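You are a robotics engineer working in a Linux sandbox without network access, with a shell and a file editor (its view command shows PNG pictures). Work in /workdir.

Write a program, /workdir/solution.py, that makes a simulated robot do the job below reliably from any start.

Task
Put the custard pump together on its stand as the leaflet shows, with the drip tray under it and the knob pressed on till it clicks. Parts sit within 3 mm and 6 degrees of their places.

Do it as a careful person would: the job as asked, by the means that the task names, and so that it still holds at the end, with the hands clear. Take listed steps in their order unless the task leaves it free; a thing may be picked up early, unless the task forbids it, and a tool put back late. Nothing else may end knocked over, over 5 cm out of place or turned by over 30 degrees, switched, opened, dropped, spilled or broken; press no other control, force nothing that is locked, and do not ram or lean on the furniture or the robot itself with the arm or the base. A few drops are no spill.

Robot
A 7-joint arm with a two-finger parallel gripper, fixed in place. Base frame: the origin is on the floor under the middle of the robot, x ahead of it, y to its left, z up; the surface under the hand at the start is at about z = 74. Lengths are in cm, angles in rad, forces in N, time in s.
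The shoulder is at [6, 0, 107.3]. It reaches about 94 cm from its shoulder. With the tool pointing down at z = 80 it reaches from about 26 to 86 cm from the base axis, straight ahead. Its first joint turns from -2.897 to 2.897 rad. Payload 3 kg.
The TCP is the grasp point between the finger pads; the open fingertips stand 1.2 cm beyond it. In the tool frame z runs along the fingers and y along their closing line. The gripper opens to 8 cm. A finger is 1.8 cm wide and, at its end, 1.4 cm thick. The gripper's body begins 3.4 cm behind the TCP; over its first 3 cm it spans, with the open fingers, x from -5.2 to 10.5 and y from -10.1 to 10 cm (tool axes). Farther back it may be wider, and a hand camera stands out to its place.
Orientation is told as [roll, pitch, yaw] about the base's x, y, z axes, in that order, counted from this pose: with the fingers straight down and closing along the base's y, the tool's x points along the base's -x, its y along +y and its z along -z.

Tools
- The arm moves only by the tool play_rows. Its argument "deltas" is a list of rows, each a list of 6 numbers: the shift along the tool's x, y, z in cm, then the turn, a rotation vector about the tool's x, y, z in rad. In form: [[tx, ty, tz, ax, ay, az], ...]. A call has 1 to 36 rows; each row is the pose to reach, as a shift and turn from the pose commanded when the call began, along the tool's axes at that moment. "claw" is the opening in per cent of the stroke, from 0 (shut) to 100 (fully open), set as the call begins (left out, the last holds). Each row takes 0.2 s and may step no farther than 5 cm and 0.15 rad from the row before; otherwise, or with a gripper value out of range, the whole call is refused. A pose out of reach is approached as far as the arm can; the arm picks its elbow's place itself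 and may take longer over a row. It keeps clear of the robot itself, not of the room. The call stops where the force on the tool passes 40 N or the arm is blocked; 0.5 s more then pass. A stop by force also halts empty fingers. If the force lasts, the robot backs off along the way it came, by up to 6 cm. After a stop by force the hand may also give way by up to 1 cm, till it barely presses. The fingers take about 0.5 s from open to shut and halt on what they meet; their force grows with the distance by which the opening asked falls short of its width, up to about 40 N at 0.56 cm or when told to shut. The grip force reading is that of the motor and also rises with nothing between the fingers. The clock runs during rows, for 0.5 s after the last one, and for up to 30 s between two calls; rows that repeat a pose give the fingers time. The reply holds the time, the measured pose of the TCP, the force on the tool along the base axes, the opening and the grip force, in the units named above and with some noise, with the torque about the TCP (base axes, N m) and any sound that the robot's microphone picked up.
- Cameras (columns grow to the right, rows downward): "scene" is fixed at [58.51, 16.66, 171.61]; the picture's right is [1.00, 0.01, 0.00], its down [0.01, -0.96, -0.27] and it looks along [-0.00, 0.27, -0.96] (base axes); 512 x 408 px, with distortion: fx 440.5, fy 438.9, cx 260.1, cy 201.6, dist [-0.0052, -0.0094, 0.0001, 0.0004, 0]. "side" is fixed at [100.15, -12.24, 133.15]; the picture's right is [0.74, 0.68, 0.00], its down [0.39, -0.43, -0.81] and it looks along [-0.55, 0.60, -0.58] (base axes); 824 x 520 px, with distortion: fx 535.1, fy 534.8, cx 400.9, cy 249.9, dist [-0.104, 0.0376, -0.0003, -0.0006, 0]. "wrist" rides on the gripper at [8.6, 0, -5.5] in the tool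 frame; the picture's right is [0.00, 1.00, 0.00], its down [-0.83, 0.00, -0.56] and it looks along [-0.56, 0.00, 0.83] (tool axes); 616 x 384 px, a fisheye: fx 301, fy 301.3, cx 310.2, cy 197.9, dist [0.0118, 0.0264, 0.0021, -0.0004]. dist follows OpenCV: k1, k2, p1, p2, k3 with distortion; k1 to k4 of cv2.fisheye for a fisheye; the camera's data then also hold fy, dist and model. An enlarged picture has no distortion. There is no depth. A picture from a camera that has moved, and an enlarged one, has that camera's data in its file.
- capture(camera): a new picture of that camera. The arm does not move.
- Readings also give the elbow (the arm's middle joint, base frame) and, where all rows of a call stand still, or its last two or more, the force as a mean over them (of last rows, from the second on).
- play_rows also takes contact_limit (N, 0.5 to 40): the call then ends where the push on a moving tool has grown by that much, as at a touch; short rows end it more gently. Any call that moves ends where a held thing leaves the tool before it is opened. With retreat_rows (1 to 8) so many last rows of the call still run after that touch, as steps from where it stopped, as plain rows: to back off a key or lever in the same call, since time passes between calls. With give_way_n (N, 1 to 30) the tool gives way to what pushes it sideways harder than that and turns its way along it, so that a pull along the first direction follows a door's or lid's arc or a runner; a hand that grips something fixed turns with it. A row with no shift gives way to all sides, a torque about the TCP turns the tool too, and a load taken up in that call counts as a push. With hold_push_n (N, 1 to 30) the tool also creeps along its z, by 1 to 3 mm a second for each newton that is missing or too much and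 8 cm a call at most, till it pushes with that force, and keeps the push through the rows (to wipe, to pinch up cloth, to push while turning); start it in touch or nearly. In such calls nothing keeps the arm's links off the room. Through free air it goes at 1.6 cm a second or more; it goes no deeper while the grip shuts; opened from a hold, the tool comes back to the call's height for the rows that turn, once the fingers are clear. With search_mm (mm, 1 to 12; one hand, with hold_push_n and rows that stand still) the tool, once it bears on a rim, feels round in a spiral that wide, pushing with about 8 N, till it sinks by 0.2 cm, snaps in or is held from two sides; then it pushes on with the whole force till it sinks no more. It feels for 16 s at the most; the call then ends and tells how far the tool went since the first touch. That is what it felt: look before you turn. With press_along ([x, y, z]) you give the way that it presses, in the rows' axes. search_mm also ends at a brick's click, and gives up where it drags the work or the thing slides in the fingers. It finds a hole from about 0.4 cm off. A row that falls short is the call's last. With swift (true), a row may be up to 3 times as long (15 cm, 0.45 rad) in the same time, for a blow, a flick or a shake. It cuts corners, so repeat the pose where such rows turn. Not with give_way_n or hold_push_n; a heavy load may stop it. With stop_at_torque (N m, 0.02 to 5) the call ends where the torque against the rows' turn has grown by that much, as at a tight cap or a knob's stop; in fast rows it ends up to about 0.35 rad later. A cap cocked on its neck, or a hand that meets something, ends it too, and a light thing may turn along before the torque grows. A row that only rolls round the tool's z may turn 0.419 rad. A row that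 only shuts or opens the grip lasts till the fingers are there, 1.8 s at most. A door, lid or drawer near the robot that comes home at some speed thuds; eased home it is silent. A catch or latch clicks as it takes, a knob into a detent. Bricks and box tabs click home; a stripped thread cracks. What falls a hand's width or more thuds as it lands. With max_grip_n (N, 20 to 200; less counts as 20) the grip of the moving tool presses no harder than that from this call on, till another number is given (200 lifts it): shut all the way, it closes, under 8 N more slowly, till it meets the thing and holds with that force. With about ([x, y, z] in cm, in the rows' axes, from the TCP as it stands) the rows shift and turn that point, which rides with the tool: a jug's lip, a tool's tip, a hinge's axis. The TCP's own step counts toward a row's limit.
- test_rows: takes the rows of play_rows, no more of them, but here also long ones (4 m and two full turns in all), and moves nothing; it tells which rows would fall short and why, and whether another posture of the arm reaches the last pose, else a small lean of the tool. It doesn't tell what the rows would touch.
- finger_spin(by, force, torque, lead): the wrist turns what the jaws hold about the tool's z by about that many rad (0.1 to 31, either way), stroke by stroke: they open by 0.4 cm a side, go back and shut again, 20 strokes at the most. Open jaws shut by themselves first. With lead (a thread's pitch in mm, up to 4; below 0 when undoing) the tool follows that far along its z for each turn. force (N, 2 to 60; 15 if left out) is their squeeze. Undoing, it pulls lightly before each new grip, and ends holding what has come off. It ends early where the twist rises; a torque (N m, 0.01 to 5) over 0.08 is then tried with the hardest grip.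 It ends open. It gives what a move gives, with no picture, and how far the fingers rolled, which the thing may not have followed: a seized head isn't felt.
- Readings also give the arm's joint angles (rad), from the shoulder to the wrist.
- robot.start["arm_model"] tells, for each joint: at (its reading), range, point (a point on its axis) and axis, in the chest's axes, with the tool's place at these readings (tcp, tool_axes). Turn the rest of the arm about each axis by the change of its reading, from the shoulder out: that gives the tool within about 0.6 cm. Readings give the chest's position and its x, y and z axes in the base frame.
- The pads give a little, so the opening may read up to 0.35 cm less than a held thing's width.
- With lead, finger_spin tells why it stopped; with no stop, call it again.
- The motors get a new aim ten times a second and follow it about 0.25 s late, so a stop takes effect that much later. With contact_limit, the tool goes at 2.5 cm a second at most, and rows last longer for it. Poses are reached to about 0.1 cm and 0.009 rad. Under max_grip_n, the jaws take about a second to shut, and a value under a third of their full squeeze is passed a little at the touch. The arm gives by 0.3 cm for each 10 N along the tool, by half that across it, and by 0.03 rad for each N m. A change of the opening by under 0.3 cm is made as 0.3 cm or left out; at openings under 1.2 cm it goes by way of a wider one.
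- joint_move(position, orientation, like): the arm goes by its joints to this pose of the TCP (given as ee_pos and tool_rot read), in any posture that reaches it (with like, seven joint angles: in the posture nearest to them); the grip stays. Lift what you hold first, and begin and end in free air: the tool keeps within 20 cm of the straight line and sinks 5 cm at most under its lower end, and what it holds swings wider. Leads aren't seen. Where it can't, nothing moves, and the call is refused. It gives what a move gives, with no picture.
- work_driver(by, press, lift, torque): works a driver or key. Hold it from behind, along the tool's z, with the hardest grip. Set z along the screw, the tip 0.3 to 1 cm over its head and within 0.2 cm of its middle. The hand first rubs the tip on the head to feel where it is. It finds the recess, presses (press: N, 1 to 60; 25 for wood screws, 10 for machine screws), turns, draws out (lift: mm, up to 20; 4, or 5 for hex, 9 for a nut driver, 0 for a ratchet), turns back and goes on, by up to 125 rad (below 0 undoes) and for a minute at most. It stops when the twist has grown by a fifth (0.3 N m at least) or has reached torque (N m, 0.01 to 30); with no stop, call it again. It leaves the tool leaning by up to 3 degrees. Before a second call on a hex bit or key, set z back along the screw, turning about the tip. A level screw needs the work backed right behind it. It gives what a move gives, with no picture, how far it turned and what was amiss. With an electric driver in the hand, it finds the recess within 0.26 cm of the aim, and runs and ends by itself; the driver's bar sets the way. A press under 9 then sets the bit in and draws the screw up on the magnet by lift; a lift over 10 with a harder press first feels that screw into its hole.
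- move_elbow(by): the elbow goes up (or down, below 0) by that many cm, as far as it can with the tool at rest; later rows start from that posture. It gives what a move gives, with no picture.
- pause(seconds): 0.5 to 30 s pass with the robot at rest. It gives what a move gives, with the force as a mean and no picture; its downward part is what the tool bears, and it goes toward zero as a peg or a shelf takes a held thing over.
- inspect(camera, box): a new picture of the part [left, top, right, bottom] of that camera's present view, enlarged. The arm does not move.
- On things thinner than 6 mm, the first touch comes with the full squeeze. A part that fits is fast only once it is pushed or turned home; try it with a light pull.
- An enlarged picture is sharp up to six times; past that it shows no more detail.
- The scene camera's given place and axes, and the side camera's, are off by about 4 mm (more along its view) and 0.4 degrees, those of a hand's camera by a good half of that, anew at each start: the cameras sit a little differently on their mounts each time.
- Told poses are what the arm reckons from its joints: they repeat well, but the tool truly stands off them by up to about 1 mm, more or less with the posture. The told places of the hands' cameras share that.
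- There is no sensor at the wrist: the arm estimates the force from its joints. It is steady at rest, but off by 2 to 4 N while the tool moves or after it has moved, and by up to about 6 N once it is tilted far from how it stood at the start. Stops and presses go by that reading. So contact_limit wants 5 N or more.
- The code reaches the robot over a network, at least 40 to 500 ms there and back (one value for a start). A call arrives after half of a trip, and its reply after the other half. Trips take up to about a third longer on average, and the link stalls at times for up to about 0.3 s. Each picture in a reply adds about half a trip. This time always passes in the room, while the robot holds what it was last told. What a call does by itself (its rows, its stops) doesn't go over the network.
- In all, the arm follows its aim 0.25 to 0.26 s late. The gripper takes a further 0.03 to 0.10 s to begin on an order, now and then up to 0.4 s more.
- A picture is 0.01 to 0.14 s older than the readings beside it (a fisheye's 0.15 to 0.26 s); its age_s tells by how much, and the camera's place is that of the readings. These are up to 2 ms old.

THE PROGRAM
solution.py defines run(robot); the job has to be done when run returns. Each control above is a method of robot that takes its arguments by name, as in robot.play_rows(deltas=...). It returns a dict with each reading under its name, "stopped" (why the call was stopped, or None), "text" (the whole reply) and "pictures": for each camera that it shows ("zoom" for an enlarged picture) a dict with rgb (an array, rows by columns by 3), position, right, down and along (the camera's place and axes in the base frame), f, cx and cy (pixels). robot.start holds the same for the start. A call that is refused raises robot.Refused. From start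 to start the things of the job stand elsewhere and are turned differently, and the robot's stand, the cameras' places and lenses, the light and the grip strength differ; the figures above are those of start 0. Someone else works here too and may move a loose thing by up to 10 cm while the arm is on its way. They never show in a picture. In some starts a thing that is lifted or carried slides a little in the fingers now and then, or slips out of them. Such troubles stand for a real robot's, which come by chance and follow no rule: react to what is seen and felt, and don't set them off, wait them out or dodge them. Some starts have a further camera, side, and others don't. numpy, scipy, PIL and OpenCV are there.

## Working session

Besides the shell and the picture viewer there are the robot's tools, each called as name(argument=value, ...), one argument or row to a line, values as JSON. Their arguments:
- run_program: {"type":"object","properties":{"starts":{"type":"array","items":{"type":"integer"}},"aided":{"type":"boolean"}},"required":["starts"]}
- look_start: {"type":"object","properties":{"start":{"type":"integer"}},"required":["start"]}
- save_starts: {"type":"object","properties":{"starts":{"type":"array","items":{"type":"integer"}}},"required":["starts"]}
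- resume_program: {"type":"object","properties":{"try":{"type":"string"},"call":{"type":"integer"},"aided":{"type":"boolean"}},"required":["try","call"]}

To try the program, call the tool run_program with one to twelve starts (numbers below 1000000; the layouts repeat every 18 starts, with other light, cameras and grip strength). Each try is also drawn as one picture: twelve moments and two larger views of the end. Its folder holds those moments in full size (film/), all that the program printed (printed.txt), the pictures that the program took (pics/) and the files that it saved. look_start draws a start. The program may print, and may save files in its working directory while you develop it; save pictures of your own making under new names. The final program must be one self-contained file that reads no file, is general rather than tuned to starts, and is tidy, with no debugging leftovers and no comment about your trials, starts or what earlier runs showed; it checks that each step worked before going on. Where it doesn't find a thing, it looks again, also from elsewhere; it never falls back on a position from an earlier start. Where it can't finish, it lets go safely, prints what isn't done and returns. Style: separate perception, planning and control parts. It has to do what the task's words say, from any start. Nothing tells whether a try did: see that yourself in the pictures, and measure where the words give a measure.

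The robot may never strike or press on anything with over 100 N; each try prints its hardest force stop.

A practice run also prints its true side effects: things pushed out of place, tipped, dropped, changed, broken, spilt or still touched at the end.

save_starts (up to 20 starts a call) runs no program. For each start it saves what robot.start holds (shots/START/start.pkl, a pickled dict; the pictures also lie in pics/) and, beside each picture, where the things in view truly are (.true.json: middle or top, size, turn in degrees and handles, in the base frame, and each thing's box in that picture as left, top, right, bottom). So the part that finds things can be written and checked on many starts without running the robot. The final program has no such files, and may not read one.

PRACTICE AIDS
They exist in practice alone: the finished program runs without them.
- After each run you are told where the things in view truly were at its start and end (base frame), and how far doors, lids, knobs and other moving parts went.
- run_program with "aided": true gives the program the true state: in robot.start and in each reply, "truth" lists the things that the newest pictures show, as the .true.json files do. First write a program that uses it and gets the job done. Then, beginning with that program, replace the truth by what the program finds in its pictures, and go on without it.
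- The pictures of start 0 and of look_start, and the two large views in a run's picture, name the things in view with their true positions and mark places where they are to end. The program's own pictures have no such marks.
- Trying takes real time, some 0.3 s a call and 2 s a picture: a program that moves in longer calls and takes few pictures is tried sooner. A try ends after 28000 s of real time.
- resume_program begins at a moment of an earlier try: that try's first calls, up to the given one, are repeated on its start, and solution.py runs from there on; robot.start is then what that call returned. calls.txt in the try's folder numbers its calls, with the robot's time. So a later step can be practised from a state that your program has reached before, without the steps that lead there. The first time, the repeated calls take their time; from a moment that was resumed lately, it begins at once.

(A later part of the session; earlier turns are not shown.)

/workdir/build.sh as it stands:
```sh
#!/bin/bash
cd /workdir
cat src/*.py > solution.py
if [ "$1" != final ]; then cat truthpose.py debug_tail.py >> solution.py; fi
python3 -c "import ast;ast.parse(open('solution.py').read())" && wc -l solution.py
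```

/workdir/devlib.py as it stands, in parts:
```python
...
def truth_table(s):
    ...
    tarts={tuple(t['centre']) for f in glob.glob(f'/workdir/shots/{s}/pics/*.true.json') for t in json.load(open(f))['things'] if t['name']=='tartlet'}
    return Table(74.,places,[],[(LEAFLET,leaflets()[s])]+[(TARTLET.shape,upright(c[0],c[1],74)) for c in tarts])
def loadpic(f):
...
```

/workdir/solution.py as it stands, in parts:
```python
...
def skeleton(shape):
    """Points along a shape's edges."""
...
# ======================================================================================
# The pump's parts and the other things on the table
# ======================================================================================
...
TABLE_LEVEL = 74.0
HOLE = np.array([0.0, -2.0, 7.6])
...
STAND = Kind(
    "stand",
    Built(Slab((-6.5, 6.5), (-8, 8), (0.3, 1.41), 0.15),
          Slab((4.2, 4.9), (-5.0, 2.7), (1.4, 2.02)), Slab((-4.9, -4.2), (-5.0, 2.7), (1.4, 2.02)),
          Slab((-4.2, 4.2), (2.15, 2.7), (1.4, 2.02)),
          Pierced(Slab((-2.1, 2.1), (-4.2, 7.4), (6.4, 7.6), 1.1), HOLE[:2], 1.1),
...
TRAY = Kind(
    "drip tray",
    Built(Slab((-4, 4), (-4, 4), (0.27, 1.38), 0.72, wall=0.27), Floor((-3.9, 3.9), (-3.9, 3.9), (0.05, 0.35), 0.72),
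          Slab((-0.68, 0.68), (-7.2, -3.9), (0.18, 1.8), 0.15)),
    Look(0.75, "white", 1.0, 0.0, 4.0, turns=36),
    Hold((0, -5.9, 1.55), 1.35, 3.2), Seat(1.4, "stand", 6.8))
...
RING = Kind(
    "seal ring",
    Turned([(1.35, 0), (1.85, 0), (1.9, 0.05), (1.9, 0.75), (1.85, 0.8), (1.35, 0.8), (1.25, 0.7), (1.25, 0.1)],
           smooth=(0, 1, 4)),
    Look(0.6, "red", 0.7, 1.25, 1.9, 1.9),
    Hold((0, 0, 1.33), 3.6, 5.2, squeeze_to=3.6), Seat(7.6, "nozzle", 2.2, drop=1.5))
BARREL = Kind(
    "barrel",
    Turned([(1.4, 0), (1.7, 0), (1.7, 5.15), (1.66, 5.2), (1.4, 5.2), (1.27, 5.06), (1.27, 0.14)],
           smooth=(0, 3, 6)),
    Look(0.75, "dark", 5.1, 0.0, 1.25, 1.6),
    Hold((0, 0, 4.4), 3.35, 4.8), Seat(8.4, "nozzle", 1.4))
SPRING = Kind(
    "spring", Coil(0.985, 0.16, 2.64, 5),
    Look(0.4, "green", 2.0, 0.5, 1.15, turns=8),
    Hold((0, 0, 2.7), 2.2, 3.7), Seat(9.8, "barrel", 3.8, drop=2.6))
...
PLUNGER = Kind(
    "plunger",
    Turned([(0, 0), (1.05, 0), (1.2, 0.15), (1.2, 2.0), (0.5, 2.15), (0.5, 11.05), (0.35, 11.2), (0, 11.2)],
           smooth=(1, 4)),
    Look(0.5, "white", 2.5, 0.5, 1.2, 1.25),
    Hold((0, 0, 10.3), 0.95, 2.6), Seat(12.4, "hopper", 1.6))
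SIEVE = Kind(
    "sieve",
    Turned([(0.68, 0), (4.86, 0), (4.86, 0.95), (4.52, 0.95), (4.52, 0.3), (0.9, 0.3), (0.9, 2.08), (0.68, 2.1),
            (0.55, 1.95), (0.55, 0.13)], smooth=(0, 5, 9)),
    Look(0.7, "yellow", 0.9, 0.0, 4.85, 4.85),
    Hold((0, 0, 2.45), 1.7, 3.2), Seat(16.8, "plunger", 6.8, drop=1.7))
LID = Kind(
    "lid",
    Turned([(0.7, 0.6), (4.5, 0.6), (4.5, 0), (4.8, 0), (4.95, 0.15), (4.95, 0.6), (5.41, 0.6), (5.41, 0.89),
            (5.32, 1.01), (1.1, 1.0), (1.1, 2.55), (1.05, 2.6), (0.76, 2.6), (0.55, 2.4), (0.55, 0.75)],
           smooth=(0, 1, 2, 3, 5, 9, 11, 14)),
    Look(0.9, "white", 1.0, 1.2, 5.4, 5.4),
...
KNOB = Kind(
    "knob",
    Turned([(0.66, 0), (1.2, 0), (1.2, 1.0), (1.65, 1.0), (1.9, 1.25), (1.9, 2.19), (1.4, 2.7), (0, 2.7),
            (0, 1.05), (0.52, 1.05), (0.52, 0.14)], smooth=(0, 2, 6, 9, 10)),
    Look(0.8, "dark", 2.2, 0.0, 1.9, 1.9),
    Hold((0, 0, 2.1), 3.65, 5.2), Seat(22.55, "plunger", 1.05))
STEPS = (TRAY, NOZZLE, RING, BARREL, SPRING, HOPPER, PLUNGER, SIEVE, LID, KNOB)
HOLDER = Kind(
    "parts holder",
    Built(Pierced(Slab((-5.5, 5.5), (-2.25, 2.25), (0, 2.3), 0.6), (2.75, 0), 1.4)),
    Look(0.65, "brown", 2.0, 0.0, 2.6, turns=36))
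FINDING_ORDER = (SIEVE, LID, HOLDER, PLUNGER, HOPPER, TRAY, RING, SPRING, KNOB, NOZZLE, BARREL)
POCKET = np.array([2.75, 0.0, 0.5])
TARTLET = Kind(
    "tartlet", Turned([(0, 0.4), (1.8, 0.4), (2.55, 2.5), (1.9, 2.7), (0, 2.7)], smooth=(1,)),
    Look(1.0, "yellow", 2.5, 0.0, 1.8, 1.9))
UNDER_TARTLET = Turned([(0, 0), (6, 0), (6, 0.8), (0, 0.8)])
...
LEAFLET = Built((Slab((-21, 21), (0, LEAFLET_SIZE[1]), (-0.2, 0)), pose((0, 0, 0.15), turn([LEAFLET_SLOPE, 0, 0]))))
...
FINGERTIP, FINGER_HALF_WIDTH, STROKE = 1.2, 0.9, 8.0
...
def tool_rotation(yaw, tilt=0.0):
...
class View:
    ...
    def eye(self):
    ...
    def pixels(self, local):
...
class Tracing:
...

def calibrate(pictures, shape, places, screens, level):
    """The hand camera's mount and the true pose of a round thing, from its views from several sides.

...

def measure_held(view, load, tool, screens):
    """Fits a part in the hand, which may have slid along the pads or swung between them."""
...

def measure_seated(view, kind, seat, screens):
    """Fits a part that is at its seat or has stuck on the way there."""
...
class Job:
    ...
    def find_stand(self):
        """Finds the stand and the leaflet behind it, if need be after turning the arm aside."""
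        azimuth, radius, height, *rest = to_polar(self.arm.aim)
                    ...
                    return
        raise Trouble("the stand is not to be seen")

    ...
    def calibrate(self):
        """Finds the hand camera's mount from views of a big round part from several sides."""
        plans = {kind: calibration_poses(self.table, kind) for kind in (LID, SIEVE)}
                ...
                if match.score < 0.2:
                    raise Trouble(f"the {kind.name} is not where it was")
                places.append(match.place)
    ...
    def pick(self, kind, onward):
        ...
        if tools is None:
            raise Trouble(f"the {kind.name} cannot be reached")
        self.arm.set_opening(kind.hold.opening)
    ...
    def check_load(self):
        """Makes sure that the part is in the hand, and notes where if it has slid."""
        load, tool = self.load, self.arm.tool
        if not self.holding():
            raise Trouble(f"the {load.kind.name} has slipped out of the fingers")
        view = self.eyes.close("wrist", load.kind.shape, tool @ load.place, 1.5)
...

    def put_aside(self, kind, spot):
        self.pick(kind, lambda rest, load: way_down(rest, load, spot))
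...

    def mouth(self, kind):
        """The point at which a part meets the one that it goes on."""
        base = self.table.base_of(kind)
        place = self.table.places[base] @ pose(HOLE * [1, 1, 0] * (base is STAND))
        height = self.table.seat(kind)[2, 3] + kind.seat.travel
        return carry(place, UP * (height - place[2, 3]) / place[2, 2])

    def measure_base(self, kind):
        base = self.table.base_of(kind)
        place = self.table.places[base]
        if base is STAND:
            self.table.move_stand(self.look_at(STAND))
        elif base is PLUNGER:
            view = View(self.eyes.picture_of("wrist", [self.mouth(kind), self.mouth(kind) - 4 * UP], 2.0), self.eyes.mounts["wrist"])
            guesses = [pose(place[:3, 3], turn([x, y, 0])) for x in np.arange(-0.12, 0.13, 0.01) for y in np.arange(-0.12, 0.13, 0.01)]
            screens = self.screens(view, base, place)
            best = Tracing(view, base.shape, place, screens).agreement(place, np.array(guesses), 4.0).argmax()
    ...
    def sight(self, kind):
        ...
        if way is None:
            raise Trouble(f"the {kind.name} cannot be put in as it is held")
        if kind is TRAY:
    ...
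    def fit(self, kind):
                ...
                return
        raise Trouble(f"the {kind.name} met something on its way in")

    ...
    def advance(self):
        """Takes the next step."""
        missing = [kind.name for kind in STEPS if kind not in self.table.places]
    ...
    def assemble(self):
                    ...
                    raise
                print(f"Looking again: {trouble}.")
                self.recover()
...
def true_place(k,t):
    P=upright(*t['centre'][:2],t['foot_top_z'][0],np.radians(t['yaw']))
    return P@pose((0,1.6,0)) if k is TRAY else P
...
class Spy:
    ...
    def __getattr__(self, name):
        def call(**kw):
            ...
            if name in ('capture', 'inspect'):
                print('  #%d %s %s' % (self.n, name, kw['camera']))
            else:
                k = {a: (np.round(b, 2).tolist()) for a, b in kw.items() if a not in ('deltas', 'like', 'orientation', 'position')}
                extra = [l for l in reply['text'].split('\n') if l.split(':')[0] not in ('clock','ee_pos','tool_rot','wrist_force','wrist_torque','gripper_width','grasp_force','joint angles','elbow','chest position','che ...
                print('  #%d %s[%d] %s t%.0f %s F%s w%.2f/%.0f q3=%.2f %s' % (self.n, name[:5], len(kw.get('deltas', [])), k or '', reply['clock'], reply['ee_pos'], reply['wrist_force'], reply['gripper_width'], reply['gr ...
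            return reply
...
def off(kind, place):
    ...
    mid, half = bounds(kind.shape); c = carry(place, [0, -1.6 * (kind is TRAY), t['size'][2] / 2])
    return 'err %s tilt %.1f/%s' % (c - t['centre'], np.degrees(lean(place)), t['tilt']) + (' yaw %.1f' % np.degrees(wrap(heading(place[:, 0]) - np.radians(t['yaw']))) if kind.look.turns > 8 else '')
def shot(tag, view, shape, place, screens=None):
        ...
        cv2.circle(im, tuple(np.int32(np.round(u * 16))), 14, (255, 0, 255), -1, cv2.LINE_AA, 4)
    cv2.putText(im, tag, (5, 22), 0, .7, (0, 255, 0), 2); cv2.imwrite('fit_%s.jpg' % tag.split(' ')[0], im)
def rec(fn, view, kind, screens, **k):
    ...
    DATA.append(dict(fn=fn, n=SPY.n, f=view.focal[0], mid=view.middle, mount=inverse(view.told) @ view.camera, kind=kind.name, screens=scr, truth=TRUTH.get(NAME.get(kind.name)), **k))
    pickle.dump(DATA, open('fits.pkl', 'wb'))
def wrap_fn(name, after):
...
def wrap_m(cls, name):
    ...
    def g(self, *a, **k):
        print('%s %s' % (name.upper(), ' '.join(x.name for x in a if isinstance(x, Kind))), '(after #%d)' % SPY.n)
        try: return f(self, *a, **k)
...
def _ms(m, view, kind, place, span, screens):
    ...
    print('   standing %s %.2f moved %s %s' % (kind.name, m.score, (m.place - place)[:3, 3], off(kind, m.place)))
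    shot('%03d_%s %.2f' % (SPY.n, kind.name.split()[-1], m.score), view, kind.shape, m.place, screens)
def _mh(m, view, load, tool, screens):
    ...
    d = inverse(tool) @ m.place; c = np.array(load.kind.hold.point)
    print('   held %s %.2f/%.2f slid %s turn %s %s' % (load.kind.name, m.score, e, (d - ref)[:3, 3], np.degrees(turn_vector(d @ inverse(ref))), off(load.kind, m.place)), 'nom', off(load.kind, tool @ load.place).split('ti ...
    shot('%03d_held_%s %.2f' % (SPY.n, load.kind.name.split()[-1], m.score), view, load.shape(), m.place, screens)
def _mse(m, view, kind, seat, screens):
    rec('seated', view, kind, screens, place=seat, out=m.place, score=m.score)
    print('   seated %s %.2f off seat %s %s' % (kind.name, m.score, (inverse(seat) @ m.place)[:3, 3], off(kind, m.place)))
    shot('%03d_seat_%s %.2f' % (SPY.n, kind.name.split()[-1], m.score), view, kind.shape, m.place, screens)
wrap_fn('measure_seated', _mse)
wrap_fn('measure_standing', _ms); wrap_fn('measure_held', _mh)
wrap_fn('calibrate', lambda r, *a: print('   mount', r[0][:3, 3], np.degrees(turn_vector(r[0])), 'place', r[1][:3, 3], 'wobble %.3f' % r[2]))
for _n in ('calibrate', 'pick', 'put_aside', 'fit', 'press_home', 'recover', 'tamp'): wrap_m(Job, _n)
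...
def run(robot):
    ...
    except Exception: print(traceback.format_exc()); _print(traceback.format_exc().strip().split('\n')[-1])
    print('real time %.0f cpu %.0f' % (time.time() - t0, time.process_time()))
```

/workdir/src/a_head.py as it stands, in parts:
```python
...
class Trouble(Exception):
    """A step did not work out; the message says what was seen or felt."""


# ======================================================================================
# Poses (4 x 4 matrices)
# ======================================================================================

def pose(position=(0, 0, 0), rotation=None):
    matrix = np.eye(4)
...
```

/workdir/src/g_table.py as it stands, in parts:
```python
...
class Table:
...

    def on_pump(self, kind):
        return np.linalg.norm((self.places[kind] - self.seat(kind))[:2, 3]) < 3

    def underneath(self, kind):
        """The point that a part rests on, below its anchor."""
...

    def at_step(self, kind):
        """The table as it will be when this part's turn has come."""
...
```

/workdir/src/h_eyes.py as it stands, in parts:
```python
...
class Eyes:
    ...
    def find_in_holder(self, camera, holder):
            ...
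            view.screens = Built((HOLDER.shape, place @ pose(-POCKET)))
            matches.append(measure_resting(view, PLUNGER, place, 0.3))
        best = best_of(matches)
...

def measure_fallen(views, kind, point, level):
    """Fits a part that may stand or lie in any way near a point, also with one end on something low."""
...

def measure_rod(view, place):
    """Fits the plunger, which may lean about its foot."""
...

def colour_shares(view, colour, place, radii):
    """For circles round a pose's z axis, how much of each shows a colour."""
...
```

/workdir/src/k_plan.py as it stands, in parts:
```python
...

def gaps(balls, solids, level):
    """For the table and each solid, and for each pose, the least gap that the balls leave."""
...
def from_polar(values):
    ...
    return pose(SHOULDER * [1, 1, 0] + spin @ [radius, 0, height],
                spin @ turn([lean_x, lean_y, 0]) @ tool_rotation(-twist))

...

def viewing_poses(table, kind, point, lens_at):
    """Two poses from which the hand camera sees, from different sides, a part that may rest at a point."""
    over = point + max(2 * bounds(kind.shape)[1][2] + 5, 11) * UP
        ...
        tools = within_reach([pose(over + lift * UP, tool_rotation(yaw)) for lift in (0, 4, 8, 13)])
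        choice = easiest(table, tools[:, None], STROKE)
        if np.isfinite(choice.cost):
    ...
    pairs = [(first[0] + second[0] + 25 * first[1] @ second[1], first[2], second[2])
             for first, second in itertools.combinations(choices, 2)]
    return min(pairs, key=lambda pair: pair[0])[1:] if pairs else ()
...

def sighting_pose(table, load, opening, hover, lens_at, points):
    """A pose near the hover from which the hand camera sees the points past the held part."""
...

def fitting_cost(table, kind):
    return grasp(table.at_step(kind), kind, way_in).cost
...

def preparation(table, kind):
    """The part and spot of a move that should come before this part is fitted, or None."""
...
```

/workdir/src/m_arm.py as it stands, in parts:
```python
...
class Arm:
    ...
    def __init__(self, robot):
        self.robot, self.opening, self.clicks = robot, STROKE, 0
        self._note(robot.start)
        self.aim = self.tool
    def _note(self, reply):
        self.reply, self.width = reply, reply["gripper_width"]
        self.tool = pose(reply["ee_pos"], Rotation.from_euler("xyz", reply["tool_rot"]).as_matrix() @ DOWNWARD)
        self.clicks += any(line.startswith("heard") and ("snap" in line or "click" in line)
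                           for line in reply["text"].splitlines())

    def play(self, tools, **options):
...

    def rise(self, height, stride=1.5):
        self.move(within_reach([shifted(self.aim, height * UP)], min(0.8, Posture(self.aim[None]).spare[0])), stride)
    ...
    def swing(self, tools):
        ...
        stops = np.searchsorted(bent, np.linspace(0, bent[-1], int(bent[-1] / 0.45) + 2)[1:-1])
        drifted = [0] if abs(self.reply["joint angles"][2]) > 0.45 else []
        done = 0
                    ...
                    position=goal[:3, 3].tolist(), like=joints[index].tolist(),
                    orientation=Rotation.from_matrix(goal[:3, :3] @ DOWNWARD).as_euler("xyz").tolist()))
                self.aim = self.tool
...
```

```bash
cd /workdir && cp -r src /tmp/src_mid && python3 - <<'EOF'
import re
def sub(path, old, new, count=1):
    s=open(path).read()
    assert old in s, (path, old)
    open(path,'w').write(s.replace(old,new,count))

sub('src/a_head.py','''    """A step did not work out; the message says what was seen or felt."""
''','''    """A step did not work out; the message says what was seen or felt."""


class Impasse(Exception):
    """The job cannot be finished."""
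''')

# table
sub('src/g_table.py','''    def on_pump(self, kind):
        return np.linalg.norm((self.places[kind] - self.seat(kind))[:2, 3]) < 3
''','''    def on_pump(self, kind):
        offset = (self.places[kind] - self.seat(kind))[:3, 3]
        return np.hypot(*offset[:2]) < (8 if kind is TRAY else 3) and offset[2] > -1
''')
sub('src/g_table.py','''    def at_step(self, kind):''','''    def mouth(self, kind):
        """The point at which a part meets the one that it goes on."""
        base = self.base_of(kind)
        place = self.places[base] @ pose(HOLE * [1, 1, 0] * (base is STAND))
        height = self.seat(kind)[2, 3] + kind.seat.travel
        return carry(place, UP * (height - place[2, 3]) / place[2, 2])

    def hints(self, kind):
        """Leads to a missing part, as (likeness, point): where it last was, and the pump if that was near."""
        if kind not in self.places:
            return []
        point, seat = self.underneath(kind), self.seat(kind)[:3, 3]
        near = np.hypot(*(point - seat)[:2]) < 7
        return [(0.3 + self.on_pump(kind), point)] + [(0.5, seat + rise * UP) for rise in (0, kind.seat.travel) if near]

    def at_step(self, kind):''')

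# planning additions
sub('src/k_plan.py','def viewing_poses(table, kind, point, lens_at):','def viewing_poses(table, kind, point, opening, lens_at):')
sub('src/k_plan.py','choice = easiest(table, tools[:, None], STROKE)','choice = easiest(table, tools[:, None], opening)')
sub('src/k_plan.py','''    """Two poses from which the hand camera sees, from different sides, a part that may rest at a point."""''',
 '''    """Two poses from which the hand camera sees, from different sides, a part that may rest at a point; best first."""''')
sub('src/k_plan.py','itertools.combinations(choices, 2)]','itertools.combinations(sorted(choices, key=lambda choice: choice[0]), 2)]')
sub('src/k_plan.py','''def sighting_pose(''','''def way_out(table, load, tool, on_pump):
    """How to take a part that has just been gripped clear of what it rests on."""
    if not on_pump or load.kind is not TRAY:
        return within_reach([shifted(tool, (3.5 + on_pump * load.kind.seat.travel) * UP)], 0.3)
    seat = table.seat(TRAY)
    out = carry(inverse(seat), (tool @ load.place)[:3, 3])[1] - TRAY_WAYS[0][0][1]
    return along(tool, [1.5 * UP, 1.5 * UP - out * seat[:3, 1]])


def way_onto(table, kind, opening):
    """How to bring the fingertips down on top of a part in its seat."""
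    top = carry(table.seat(kind), kind.shape.height * UP)
    for tilt in TILTS:
        tips = pose((0.05 + FINGER_HALF_WIDTH * abs(np.sin(tilt))) * UP, tool_rotation(0, tilt)) @ pose(-FINGERTIP * UP)
        options = [along(spot @ tips, np.outer([kind.seat.travel + HOVER, 0], UP)) for spot in spun(pose(top), 24)]
        choice = easiest(table.without(kind).without(table.base_of(kind)), options, opening)
        if choice.cost < AWKWARD:
            return choice
    return Choice(np.inf)


def sighting_pose(''')
sub('src/k_plan.py','''def fitting_cost(''','''def resting_spot(table, load, tool):
    """A free spot on which the part can be put down as it is held, or None."""
    holding = table.with_place(load.kind, tool @ load.place)
    return next((spot for spots in (standing_spots, lying_spots) for spot in spots(holding, load.kind)
                 if way_down(table, load, spot).tools is not None), None)


def fitting_cost(''')

# arm
sub('src/m_arm.py','''        self.robot, self.opening, self.clicks = robot, STROKE, 0
''','''        self.robot, self.opening, self.load, self.clicked = robot, STROKE, None, False
''')
sub('src/m_arm.py','''        self.clicks += any(line.startswith("heard") and ("snap" in line or "click" in line)
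                           for line in reply["text"].splitlines())
''','''        self.clicked |= any(line.startswith("heard") and ("snap" in line or "click" in line)
                            for line in reply["text"].splitlines())

    def holding(self):
        return self.load is not None and self.width > max(0.5 * self.load.hold.width, 0.12) - 0.05
''')
sub('src/m_arm.py','''    def rise(self''','''    def press_until_click(self):
        """Presses down, harder each time, until a click has been heard."""
        for force in (20, 30, 36):
            if not self.clicked:
                self.follow([shifted(self.aim, -2.4 * UP)], 0.15, contact_limit=force)

    def rise(self''')
open('src/m_arm.py','a').write('''
    def travel(self, table, goal):
        """Goes to a pose by a clear route; with a load, smoothly all the way."""
        up, across, down = route(table, self.aim, goal, self.opening, self.load)
        if self.load is not None or len(across) < 5:
            self.move([*up, *across, *down])
            return
        if len(up) > 1:
            self.move(up)
        self.swing(across)
        if len(down) > 1:
            self.move(down)
''')
EOF
cat > src/i_scout.py <<'EOF'


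# ======================================================================================
# Perception: keeping the record of the table true
# ======================================================================================

@dataclass
class Search:
    """Leads to a missing part as (likeness, point), the points looked at so far and the best fit there."""

    leads: list
    tried: list
    best: Match

    def next_point(self):
        fresh = [lead for lead in self.leads if all(np.linalg.norm(lead[1] - point) > 2.0 for point in self.tried)]
        if not fresh:
            return None
        self.tried.append(max(fresh, key=lambda lead: lead[0])[1])
        return self.tried[-1]


class Scout:
    """Takes the arm where the cameras can see, and writes what they show into the table's record."""

    def __init__(self, robot, arm):
        self.arm, self.eyes = arm, Eyes(robot, arm)
        self.table = Table(TABLE_LEVEL, {}, [], [], [])
        self.first_views = {}
        self.examined = set()
        self.calibrated = False

    def solids(self, without):
        """What may hide a thing from the hand camera."""
        load = self.arm.load
        held = [] if load is None or load.kind is without else [(load.kind.shape, self.arm.tool @ load.place)]
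        return self.table.solids([without]) + held

    def find_stand(self):
        """Finds the stand and the leaflet behind it, if need be after turning the arm aside."""
        azimuth, radius, height, *rest = to_polar(self.arm.aim)
        for aside in (0, -0.5, 0.5):
            if aside:
                self.arm.swing([from_polar([azimuth + aside, min(radius, 38), max(height, TABLE_LEVEL + 32), *rest])])
            for camera in self.eyes.fixed:
                lens = self.eyes.lens(camera)
                middle = lens.eye + lens.camera[:3, 2] * (TABLE_LEVEL - lens.eye[2]) / lens.camera[2, 2]
                place = self.eyes.find(camera, self.eyes.overview(camera, middle, 55, []), STAND)
                if place is not None:
                    leaflet = self.eyes.overview(camera, place[:3, 3], 48, []).find_leaflet(place[:3, 3])
                    self.table.places[STAND] = place
                    self.table.others.append((LEAFLET, leaflet.place))
                    return
        raise Impasse("the stand is not to be seen")

    def viewpoints(self):
        """Brings the arm to one place after another, and names the cameras to look with from each."""
        for tool in parking_poses(self.table, self.eyes.lens("scene").eye):
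            self.arm.travel(self.table, tool)
            yield self.eyes.fixed
        for tool in lookouts(self.table):
            self.arm.travel(self.table, tool)
            yield ["wrist"]

    def survey(self, doubtful=None):
        """Finds the loose parts. A doubtful one, or one that stands nowhere, is looked at closely."""
        table = self.table
        self.examined.discard(doubtful)
        found = {kind: place for kind, place in table.places.items() if kind is STAND or kind in table.fitted
                 or kind in self.examined or kind in STEPS and kind is not doubtful and table.on_pump(kind)}
        searches = {kind: Search(table.hints(kind), [], Match(None, 0.0)) for kind in STEPS if kind not in found}
        for count, cameras in enumerate(self.viewpoints()):
            if self.arm.opening < STROKE:
                self.arm.set_opening(STROKE)
            for camera in cameras:
                if any(kind not in found for kind in STEPS):
                    self.look_over(camera, found, searches, doubtful)
            for kind, search in searches.items():
                if kind not in found and (count or kind is doubtful) and self.follow_leads(kind, search):
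                    found[kind] = table.places[kind] = search.best.place
                    self.examined.add(kind)
            if all(kind in found for kind in STEPS):
                break
        for kind, search in searches.items():
            if kind not in found and search.best.score > 0.6 * clear_score(kind):
                found[kind] = search.best.place
                self.examined.add(kind)
        table.places = found
        table.ground += [place[:2, 3] for place in found.values()]

    def look_over(self, camera, found, searches, doubtful):
        """Adds what stands in one camera's picture to the things found, and leads to the searches."""
        table = self.table
        solids = [(kind.shape, place) for kind, place in found.items() if kind is not RING]
        overview = self.eyes.overview(camera, table.centre(), 46, solids + table.others)
        for kind in FINDING_ORDER:
            if kind is HOLDER and len(table.others) == 1:
                self.note_tartlets(overview)
            if kind in found:
                continue
            place = self.eyes.find_in_holder(camera, found[HOLDER]) if kind is PLUNGER and HOLDER in found else None
            if place is not None:
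                found[HOLDER] = place @ pose(-POCKET)
            else:
                place = self.eyes.find(camera, overview, kind, table.places.get(kind))
            if place is not None and kind is doubtful:
                searches[kind].leads.append((1.0, place[:3, 3]))
            elif place is not None:
                found[kind] = table.places[kind] = place
                if kind is not RING:
                    overview.cover(kind.shape, place)
        for kind, search in searches.items():
            if kind not in found:
                search.leads += overview.strays(kind, self.first_views.get(camera))[:3]
        if camera != "wrist" and not self.calibrated:
            self.first_views[camera] = overview.view

    def note_tartlets(self, overview):
        for match in overview.find(TARTLET, 6):
            if match.score > TARTLET.look.least:
                self.table.others += [(TARTLET.shape, match.place), (UNDER_TARTLET, match.place)]
                overview.cover(TARTLET.shape, match.place)

    def follow_leads(self, kind, search):
        """Examines the two best leads; True once a fit leaves no doubt."""
        for _ in range(2):
            if (point := search.next_point()) is not None:
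                search.best = best_of([search.best, self.examine(kind, point)])
            if search.best.score > clear_score(kind):
                return True
        return False

    def examine(self, kind, point):
        """Looks from two sides for a part that may rest in any way near a point."""
        table, views = self.table.without(kind), []
        reach = np.linalg.norm(skeleton(kind.shape) - kind.rest.anchor * UP, axis=1).max() + 3
        for tool in viewing_poses(table, kind, point, self.arm.opening, self.eyes.hand_lens):
            self.arm.travel(table, tool)
            views.append(self.eyes.zoom("wrist", [point + UP], reach, table.solids()))
        return measure_fallen(views, kind, point, table.level) if views else Match(None, 0.0)

    def calibrate(self):
        """Finds the hand camera's mount from views of a big round part from several sides."""
        table = self.table
        plans = {kind: calibration_poses(table, kind) for kind in (LID, SIEVE) if kind in table.places}
        if not plans:
            raise Trouble("neither the lid nor the sieve is to be seen")
        kind = min(plans, key=lambda kind: sum(min(choice.cost, 20) for choice in plans[kind]))
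        views, places = [], [table.places[kind]]
        for choice in plans[kind]:
            if choice.tools is not None:
                self.arm.travel(table, choice.tools[0])
                views.append(self.eyes.close("wrist", kind.shape, places[-1], 1.8, self.solids(kind)))
                match = locate(views[-1], kind.shape, places[-1:], 1.8, np.array([1, 1, 0.3, 0, 0, 0]))
                if match.score < 0.2:
                    raise Trouble(f"the {kind.name} is not where it was")
                places.append(match.place)
        self.eyes.mounts["wrist"], place, disagreement = calibrate(views, kind.shape, places[1:], table.level)
        if disagreement > 0.25:
            self.eyes.mounts["wrist"] = np.eye(4)
            raise Trouble(f"the views of the {kind.name} do not agree")
        shift = (place - table.places[kind])[:3, 3]
        self.eyes.realign("scene", shift)
        table.shift(shift)
        self.calibrated = True

    def fit_resting(self, kind, span):
        place = self.table.places[kind]
        return measure_resting(self.eyes.close("wrist", kind.shape, place, span + 0.4, self.solids(kind)), kind, place, span)

    def look_at(self, kind):
        """Measures a loose part from where the hand is."""
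        match = self.fit_resting(kind, 1.2)
        if match.score < clear_score(kind) * (0.5 if kind in self.examined else 1):
            raise Trouble(f"the {kind.name} is not as it was")
        self.table.places[kind] = match.place

    def measure_base(self, kind):
        """Measures what a part goes on. If that is not in its place, it no longer counts as fitted."""
        table, base = self.table, self.table.base_of(kind)
        if base is PLUNGER:
            view = self.eyes.zoom("wrist", [table.mouth(kind), table.mouth(kind) - 4 * UP], 2.0, self.solids(base))
            match = measure_rod(view, table.places[base])
        else:
            match = self.fit_resting(base, 1.2 if base is STAND else 0.6)
        if match.score < 0.15:
            if base in table.fitted:
                del table.fitted[table.fitted.index(base):]
            raise Trouble(f"the {base.name} is not where it was")
        if base is STAND:
            table.move_stand(match.place)
        else:
            table.places[base] = match.place

    def check_load(self):
        """Makes sure that the part is in the hand, and notes where if it has slid."""
        load, tool = self.arm.load, self.arm.tool
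        if not self.arm.holding():
            raise Trouble(f"the {load.kind.name} has slipped out of the fingers")
        view = self.eyes.close("wrist", load.kind.shape, tool @ load.place, 1.5)
        match = measure_held(view, load, tool)
        seen = Match(inverse(tool) @ match.place, match.score)
        if seen.score < (0.12 if load.seen is None else 0.45 * load.seen.score) or (
                load.kind is RING and not ring_is_at(view, match.place)):
            raise Trouble(f"the {load.kind.name} is not in the fingers as it should be")
        if load.seen is None:
            load.seen = seen
        elif np.any(np.greater(gap(load.seen.place, seen.place), (0.15, 0.025))):
            load.place, load.seen = seen.place @ inverse(load.seen.place) @ load.place, seen

    def seated(self, kind):
        """Looks whether a part is home, and if so notes it there."""
        table, seat = self.table, self.table.seat(kind)
        if kind is SPRING:
            barrel = table.places[BARREL]
            home = spring_is_in(self.eyes.close("wrist", BARREL.shape, barrel, 1.0), barrel)
        else:
            match = measure_seated(self.eyes.close("wrist", kind.shape, seat, 1.5, self.solids(kind)), kind, seat)
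            home = (match.score > 0.15 and np.linalg.norm((match.place - seat)[:3, 3]) < 0.3
                    and lean(match.place) < (0.16 if kind is PLUNGER else 0.06))
            seat = match.place if kind is PLUNGER else seat
        if home:
            table.places[kind] = seat
        return home
EOF
cat > src/p_job.py <<'EOF'


# ======================================================================================
# Control: the job, step by step
# ======================================================================================

class Job:
    """Fits one part after another; after any trouble it frees the hand and looks again."""

    PATIENCE = 12
    TAMPING = {RING: 2.7, KNOB: 0.0}

    def __init__(self, robot):
        self.troubles = (Trouble, robot.Refused)
        self.arm = Arm(robot)
        self.scout = Scout(robot, self.arm)
        self.table = self.scout.table
        self.handled = None

    def pick(self, kind, onward):
        """Takes a part in the way that suits what follows."""
        arm, table, self.handled = self.arm, self.table, kind
        choice = grasp(table, kind, onward)
        tools, hold, before = planned(choice, f"the {kind.name} cannot be reached"), choice.load.hold, table.places[kind]
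        arm.set_opening(hold.opening)
        arm.travel(table, tools[0])
        self.scout.look_at(kind)
        place, on_pump = table.places[kind], table.on_pump(kind)
        turning = kind is TRAY or not is_upright(place)
        above, grip = (place @ inverse(before) if turning else pose((place - before)[:3, 3])) @ tools[[0, -1]]
        arm.move([blend(above, grip, 0.36)], 1.5)
        reached = arm.feel(grip) < 0.25
        if reached:
            arm.grip(hold.squeeze_to)
        if not reached or abs(arm.width - hold.width) > 0.3:
            arm.set_opening(max(hold.opening, arm.width + 0.4))
            arm.move([above], 1.5)
            raise Trouble(f"the fingers did not {'close on' if reached else 'get down to'} the {kind.name}")
        missed = inverse(arm.tool) @ grip
        missed = pose(missed[:3, 3] * [1, 0, 1], turn(turn_vector(missed) * [0, 1, 0]))
        end = max(ends(kind, table.places.pop(kind)), key=lambda end: end[:, 2] @ (grip @ choice.load.place)[:, 2])
        arm.load = Load(kind, hold, missed @ inverse(grip) @ end)
        self.scout.examined.discard(kind)
        self.scout.check_load()
        arm.move(way_out(table, arm.load, arm.aim, on_pump), 0.8)

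    def let_go(self, place, height):
        """Opens the fingers and rises from a part that should now be at a place."""
        load, self.arm.load = self.arm.load, None
        self.table.places[load.kind] = place
        self.arm.set_opening(max(load.hold.opening, self.arm.width + 0.4))
        self.arm.rise(height)

    def put_down(self, spot, checking):
        arm = self.arm
        message = f"the {arm.load.kind.name} cannot be put down as it is held"
        arm.travel(self.table, planned(way_down(self.table, arm.load, spot), message)[0])
        if checking:
            self.scout.check_load()
        tools = planned(way_down(self.table, arm.load, spot), message)
        arm.travel(self.table, tools[0])
        arm.feel(shifted(tools[-1], 0.03 * UP), 0.3)
        self.let_go(spot, LOOK_HEIGHT)

    def put_aside(self, kind, spot):
        self.pick(kind, lambda rest, load: way_down(rest, load, spot))
        self.put_down(spot, checking=True)
        if is_upright(spot):
            self.scout.look_at(kind)
        else:
            self.scout.survey(kind)

    def sight(self, kind):
        """Brings the held part near its seat, measures both and gives the way in."""
        arm, table = self.arm, self.table
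        message = f"the {kind.name} cannot be put in as it is held"
        hover = planned(way_in(table, arm.load), message)[0]
        if kind is TRAY:
            points = carry(table.places[STAND], skeleton(STAND.shape)[::8])
        else:
            points = np.array([carry(place, [2.0, 0, 0]) for place in spun(pose(table.mouth(kind)), 12)])
        arm.travel(table, sighting_pose(table, arm.load, arm.opening, hover, self.scout.eyes.hand_lens, points))
        self.scout.check_load()
        self.scout.measure_base(kind)
        return planned(way_in(table, arm.load), message)

    def slide_in(self, way):
        """Slides the tray between the rails; False if it had to be taken back."""
        arm = self.arm
        arm.travel(self.table, way[0])
        arm.move([shifted(way[1], 0.5 * UP)], 1.0)
        trim = (arm.aim - arm.tool)[:3, 3] * [1, 1, 0]
        across = self.table.places[STAND][:3, 0]
        for count, (before, tool) in enumerate(zip(way, way[1:]), 1):
            lowering = before[2, 3] > tool[2, 3] + 0.5
            for aside in (0, 0.25, -0.25, 0.5, -0.5) if lowering else (0,):
                if aside:
                    arm.move([shifted(tool, trim + aside * across + UP)], 0.8)
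                if arm.feel(shifted(tool, trim + aside * across), 0.35) < (0.2 if lowering else 0.35):
                    trim = trim + aside * across
                    break
            else:
                arm.move(way[:count][::-1], 1.0)
                return False
        return True

    def lower_in(self, kind, way):
        """Lowers a round part over or into its base; False if it had to be taken back."""
        arm, seat = self.arm, kind.seat
        aside = (self.table.mouth(kind) - self.table.seat(kind)[:3, 3]) * [1, 1, 0]
        over = shifted(way[-1], aside + (seat.travel - seat.drop) * UP)
        arm.travel(self.table, shifted(over, HOVER * UP))
        arm.move([shifted(over, 0.6 * UP)], 1.0)
        trim = (arm.aim - arm.tool)[:3, 3] * [1, 1, 0]
        if arm.feel(shifted(over, trim - 0.7 * UP), 0.2) < 0.3:
            if kind is KNOB:
                arm.press_until_click()
                return True
            if arm.feel(shifted(way[-1], trim), 0.3) < 0.3:
                return True
        arm.rise(over[2, 3] + HOVER - arm.aim[2, 3], 0.8)
        return False

    def tamp(self, kind):
        """Pushes a part the rest of its way with the fingertips."""
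        arm, opening = self.arm, self.TAMPING[kind]
        tools = planned(way_onto(self.table, kind, opening), f"the {kind.name} cannot be pushed home")
        arm.set_opening(opening)
        arm.travel(self.table, tools[0])
        arm.feel(tools[-1], 0.3)
        if kind is KNOB:
            arm.press_until_click()
        arm.move(tools[:1], 1.5)
        arm.set_opening(kind.hold.opening)

    def settle(self, kind):
        """Counts a part as fitted if it is seen to be home, or can be pushed there."""
        home = self.scout.seated(kind)
        if (kind is RING and not home and kind in self.table.places) or (kind is KNOB and home and not self.arm.clicked):
            self.tamp(kind)
            home = self.scout.seated(kind)
        if home and (kind is not KNOB or self.arm.clicked):
            self.table.fitted.append(kind)
            self.arm.clicked = False
        return kind in self.table.fitted

    def fit(self, kind):
        self.pick(kind, way_in)
        for _ in range(3):
            way = self.sight(kind)
            if self.slide_in(way) if kind is TRAY else self.lower_in(kind, way):
                self.let_go(self.table.seat(kind), LOOK_HEIGHT + kind.seat.travel * (kind.seat.onto == "plunger") / 2)
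                if not self.settle(kind):
                    raise Trouble(f"the {kind.name} is not home")
                return
        raise Trouble(f"the {kind.name} met something on its way in")

    def already_home(self, kind):
        """Looks whether a part that is on the pump, or nowhere to be seen, sits in its seat."""
        if kind in self.table.places and not self.table.on_pump(kind):
            return False
        seat = self.table.seat(kind)[:3, 3]
        for tool in viewing_poses(self.table.without(kind), kind, seat, self.arm.opening, self.scout.eyes.hand_lens):
            self.arm.travel(self.table, tool)
            if self.settle(kind):
                return True
        return False

    def advance(self):
        """Takes the next step."""
        kind = self.table.next_part()
        if not self.scout.calibrated:
            self.scout.calibrate()
            return
        self.handled = kind
        if self.already_home(kind):
            return
        if kind not in self.table.places:
            self.scout.survey(kind)
            if kind not in self.table.places:
                raise Impasse(f"the {kind.name} is nowhere to be seen")
        elif (move := preparation(self.table, kind)) is not None:
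            self.put_aside(*move)
        else:
            self.fit(kind)

    def free_hand(self):
        """Puts down what the hand still holds, or notes where it was lost, and rises."""
        arm, table = self.arm, self.table
        if arm.holding():
            spot = resting_spot(table, arm.load, arm.tool)
            if spot is None:
                raise Trouble(f"there is no room to put the {arm.load.kind.name} down")
            self.put_down(spot, checking=False)
        elif arm.load is not None:
            self.let_go(upright(*(arm.tool @ arm.load.place)[:2, 3], table.level), 5)

    def assemble(self):
        self.scout.find_stand()
        setbacks, unsure = np.zeros(len(STEPS)), True
        while len(self.table.fitted) < len(STEPS):
            try:
                if unsure:
                    self.free_hand()
                    self.scout.survey(self.handled)
                    unsure = False
                self.advance()
            except self.troubles as trouble:
                setbacks[len(self.table.fitted)] += 1
                if setbacks.max() > self.PATIENCE:
                    raise Impasse(trouble) from trouble
                print(f"Looking again: {trouble}.")
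                unsure = True

    def withdraw(self):
        """Leaves the hand empty and clear of everything."""
        for _ in range(3):
            try:
                self.free_hand()
                self.arm.rise(6)
                return
            except self.troubles as trouble:
                print(f"While withdrawing: {trouble}.")


def run(robot):
    job = Job(robot)
    try:
        job.assemble()
    except (Impasse, *job.troubles) as reason:
        print(f"Stopping: {reason}.")
    job.withdraw()
    left = [kind.name for kind in STEPS if kind not in job.table.fitted]
    print(f"Not done: fitting the {', '.join(left)}." if left else "The pump is assembled and the knob has clicked.")
EOF
python3 - <<'EOF'
def sub(path, old, new, count=1):
    s=open(path).read()
    assert old in s, (path, old)
    open(path,'w').write(s.replace(old,new,count))
sub('/workdir/src/k_plan.py','''def gaps(balls''','''def planned(choice, message):
    """The tool poses of a choice; a trouble if there was no way."""
    if choice.tools is None:
        raise Trouble(message)
    return choice.tools


def gaps(balls''')
sub('/workdir/src/p_job.py','''        tools, hold, before = planned(choice, f"the {kind.name} cannot be reached"), choice.load.hold, table.places[kind]
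''','''        tools = planned(choice, f"the {kind.name} cannot be reached")
        hold, before = choice.load.hold, table.places[kind]
''')
EOF
cat > debug_tail.py <<'EOF'


# ---------------- development only ----------------
import pickle, time, traceback, sys, os
np.set_printoptions(precision=2, suppress=True, linewidth=200)
_LOG = open('log.txt', 'w'); _print = print
def print(*a, **k):
    _print(*a, file=_LOG, flush=True)
    if a and isinstance(a[0], str) and a[0].startswith(('Stopping', 'Not done', 'The pump')): _print(*a)
TRUTH = {}
DATA = []
class Spy:
    def __init__(self, robot):
        self._r = robot; self.start = robot.start; self.Refused = robot.Refused; self.n = 0; self._t(robot.start)
    def _t(self, reply):
        for t in reply.get('truth') or []: TRUTH[t['name']] = t
    def __getattr__(self, name):
        def call(**kw):
            try: reply = getattr(self._r, name)(**kw)
            except self.Refused as e:
                print('  REFUSED', name, str(e)[:200]); raise
            self.n += 1; self._t(reply)
            if name in ('capture', 'inspect'):
                print('  #%d %s %s' % (self.n, name, kw['camera']))
            else:
                k = {a: (np.round(b, 2).tolist()) for a, b in kw.items() if a not in ('deltas', 'like', 'orientation', 'position')}
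                extra = [l for l in reply['text'].split('\n') if l.split(':')[0] not in ('clock','ee_pos','tool_rot','wrist_force','wrist_torque','gripper_width','grasp_force','joint angles','elbow','chest position','chest axes','mean force',"joints allow a turn about the tool's z of")]
                print('  #%d %s[%d] %s t%.0f %s F%s w%.2f/%.0f q3=%.2f %s' % (self.n, name[:5], len(kw.get('deltas', [])), k or '', reply['clock'], reply['ee_pos'], reply['wrist_force'], reply['gripper_width'], reply['grasp_force'], reply['joint angles'][2], ' | '.join(extra).replace("the force on the tool changed by as much as was asked; the commanded pose now lies on the row's line, as far along as the tool got", 'CONTACT')))
            return reply
        return call
def off(kind, place):
    t = TRUTH.get(NAME.get(kind.name))
    if t is None or place is None: return '' if place is None else 'at %s tilt %.1f' % (place[:3, 3], np.degrees(lean(place)))
    c = carry(place, [0, -1.6 * (kind is TRAY), {TRAY: 0.9, STAND: 3.8, HOLDER: 1.15}.get(kind) or kind.shape.height / 2])
    return 'err %s tilt %.1f/%s' % (c - t['centre'], np.degrees(lean(place)), t['tilt']) + (' yaw %.1f' % np.degrees(wrap(heading(place[:, 0]) - np.radians(t['yaw']))) if kind.look.turns > 8 else '')
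def overlay(tag, view, shape, place):
    im = view.rgb[:, :, ::-1].copy()
    for u in Tracing(view, shape, place).pixels(place)[::2]:
        cv2.circle(im, tuple(np.int32(np.round(u * 16))), 14, (255, 0, 255), -1, cv2.LINE_AA, 4)
    cv2.putText(im, tag, (5, 22), 0, .7, (0, 255, 0), 2); return im
def shot(tag, view, shape, place):
    cv2.imwrite('fit_%s.jpg' % tag.split(' ')[0], overlay(tag, view, shape, place))
def vrec(view):
    names = {x.shape: x.name for x in (STAND, HOLDER, TARTLET) + STEPS}; names[LEAFLET] = 'leaflet'; names[UNDER_TARTLET] = 'under'
    scr = [(names.get(s) or (s.x, s.y, s.z), p) for s, p in view.screens.members] if view.screens else None
    return dict(n=view.n, mount=inverse(view.told) @ view.camera, screens=scr)
def rec(fn, views, kind, **k):
    DATA.append(dict(fn=fn, views=[vrec(v) for v in views], kind=kind.name, truth=TRUTH.get(NAME.get(kind.name)), **k))
    pickle.dump(DATA, open('fits.pkl', 'wb'))
_vinit = View.__init__
def _vinit2(self, *a, **k):
    _vinit(self, *a, **k); self.n = SPY.n
View.__init__ = _vinit2
def wrap_fn(name, after):
    f = globals()[name]
    def g(*a, **k):
        global T0
        T0 = time.process_time(); r = f(*a, **k); after(r, *a, **k); return r
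    globals()[name] = g
def wrap_m(cls, name):
    f = getattr(cls, name)
    def g(self, *a, **k):
        print('%s %s' % (name.upper(), ' '.join(x.name for x in a if isinstance(x, Kind))), '(after #%d)' % SPY.n)
        return f(self, *a, **k)
    setattr(cls, name, g)
def _ms(m, view, kind, place, span):
    rec('resting', [view], kind, place=place, span=span, out=m.place, score=m.score)
    print('   resting %s %.2f moved %s %s' % (kind.name, m.score, (m.place - place)[:3, 3], off(kind, m.place)))
    shot('%03d_%s %.2f' % (SPY.n, kind.name.split()[-1], m.score), view, kind.shape, m.place)
def _mf(m, views, kind, point, level):
    dt = time.process_time() - T0
    rec('fallen', views, kind, point=point, level=level, out=m.place, score=m.score)
    print('   fallen %s %.2f lead %s %s cpu %.0f' % (kind.name, m.score, point.round(1), off(kind, m.place), dt))
    for v in views: shot('%03d_fallen_%s %.2f' % (v.n, kind.name.split()[-1], m.score), v, kind.shape, m.place)
def _mh(m, view, load, tool):
    e = load.seen.score if load.seen else 0; ref = load.seen.place if load.seen else load.place
    rec('held', [view], load.kind, place=load.place, ref=ref, e=e, tool=tool, out=m.place, score=m.score)
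    d = inverse(tool) @ m.place
    print('   held %s %.2f/%.2f slid %s turn %s %s' % (load.kind.name, m.score, e, (d - ref)[:3, 3], np.degrees(turn_vector(d @ inverse(ref))), off(load.kind, m.place)), 'nom', off(load.kind, tool @ load.place).split('tilt')[0])
    shot('%03d_held_%s %.2f' % (SPY.n, load.kind.name.split()[-1], m.score), view, load.shape(), m.place)
def _mse(m, view, kind, seat):
    rec('seated', [view], kind, place=seat, out=m.place, score=m.score)
    print('   seated %s %.2f off seat %s %s' % (kind.name, m.score, (inverse(seat) @ m.place)[:3, 3], off(kind, m.place)))
    shot('%03d_seat_%s %.2f' % (SPY.n, kind.name.split()[-1], m.score), view, kind.shape, m.place)
def _mr(m, view, place):
    rec('rod', [view], PLUNGER, place=place, out=m.place, score=m.score)
    print('   rod %.2f %s' % (m.score, off(PLUNGER, m.place)))
    shot('%03d_rod %.2f' % (SPY.n, m.score), view, PLUNGER.shape, m.place)
wrap_fn('measure_seated', _mse); wrap_fn('measure_resting', _ms); wrap_fn('measure_held', _mh); wrap_fn('measure_fallen', _mf); wrap_fn('measure_rod', _mr)
wrap_fn('colour_shares', lambda r, v, c, *a: print('   shares', c, r))
wrap_fn('calibrate', lambda r, *a: print('   mount', r[0][:3, 3], np.degrees(turn_vector(r[0])), 'place', r[1][:3, 3], 'wobble %.3f' % r[2]))
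wrap_fn('preparation', lambda r, *a: print('   preparation', r and (r[0].name, r[1][:3, 3].round(1), round(np.degrees(lean(r[1])))), 'cpu %.1f' % (time.process_time() - T0)))
for _n in ('pick', 'put_aside', 'fit', 'free_hand', 'tamp', 'withdraw'): wrap_m(Job, _n)
wrap_m(Scout, 'calibrate'); wrap_m(Scout, 'examine')
_settle = Job.settle
def _settle2(self, kind):
    r = _settle(self, kind); t = TRUTH.get(NAME[kind.name])
    print('   HOME', r, kind.name, *((t['centre'], t['foot_top_z'], t['tilt']) if t else ()))
    return r
Job.settle = _settle2
_ofind = Overview.find
def _ofind2(self, kind, *a, **k):
    r = _ofind(self, kind, *a, **k)
    t = TRUTH.get(NAME.get(kind.name))
    print('   find', 'zoom' if self.view.lens is None else 'wide', kind.name, ' '.join('%.2f%s' % (m.score, ('@%.1f' % np.linalg.norm(carry(m.place, [0, -1.6 * (kind is TRAY), 0])[:2] - t['centre'][:2]) if t else '@%s' % m.place[:2, 3].round())) for m in r))
    return r
Overview.find = _ofind2
_strays = Overview.strays
def _strays2(self, kind, *a):
    r = _strays(self, kind, *a); t = TRUTH.get(NAME.get(kind.name))
    print('   strays', kind.name, ' '.join('%.2f@%s' % (l, p[:2].round()) for l, p in r[:3]), 'true', t and (t['centre'], t['tilt']))
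    return r
Overview.strays = _strays2
_sv = Scout.survey
def _sv2(self, doubtful=None):
    print('SURVEY %s (after #%d)' % (doubtful and doubtful.name, SPY.n)); _sv(self, doubtful)
    for k in (STAND,) + FINDING_ORDER:
        if k not in self.table.fitted: print('   placed', k.name, (self.table.places[k][:3, 3].round(1), off(k, self.table.places[k])) if k in self.table.places else 'MISSING')
Scout.survey = _sv2
_run = run
def run(robot):
    global SPY
    SPY = Spy(robot); t0 = time.time()
    try: _run(SPY)
    except Exception: print(traceback.format_exc()); _print(traceback.format_exc().strip().split('\n')[-1])
    print('real time %.0f cpu %.0f' % (time.time() - t0, time.process_time()))
EOF
./build.sh && python3 -m pyflakes solution.py 2>/dev/null | head; sed -i 's/\[(TARTLET.shape,upright(c\[0\],c\[1\],74)) for c in tarts\])/[(TARTLET.shape,upright(c[0],c[1],74)) for c in tarts],[p[:2,3] for p in places.values()])/' devlib.py; cat test_plan.py; ls runs/020_start1/pics | tail -20
```

```text
2372 solution.py
exec(open('/workdir/devlib.py').read())
for s in map(int,sys.argv[1:]):
    t=truth_table(s); out=[]; t0=time.time()
    for k in STEPS:
        for _ in range(4):
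            p=preparation(t,k)
            if p is None: break
            out.append('[%s -> %s]'%(p[0].name,(p[1]-t.places[p[0]])[:2,3].round())); t.places[p[0]]=p[1]
        g=grasp(t,k,way_in)
        if g.tools is None: out.append(k.name.split()[-1][:4]+' NONE')
        else:
            tool=g.tools[-1]; ld=Load(k,inverse(tool)@t.places[k]); w=way_in(t.without(k),ld)
            try: r=route(t.without(k),within_reach([g.tools[0]])[0],w.tools[0],k.hold.opening,ld); z='%d'%r[:,2,3].max()
            except Trouble: z='NOROUTE'
            out.append('%s %d/%.0f/%s'%(k.name.split()[-1][:4],round(np.degrees(np.arcsin(-tool[2,0]))),g.cost,z)+(str((inverse(t.seat(k))@w.tools[1]@ld.place)[:3,3].round(1)) if k is TRAY else ''))
        t.places[k]=t.seat(k); t.fitted.append(k)
    print(s,' '.join(out),'%.0fs'%(time.time()-t0))
220_side.json
220_side.png
221_zoom.json
221_zoom.png
223_scene.json
223_scene.png
224_zoom.json
224_zoom.png
225_side.json
225_side.png
226_zoom.json
226_zoom.png
229_wrist.json
229_wrist.png
231_wrist.json
231_wrist.png
232_zoom.json
232_zoom.png
234_wrist.json
234_wrist.png
```

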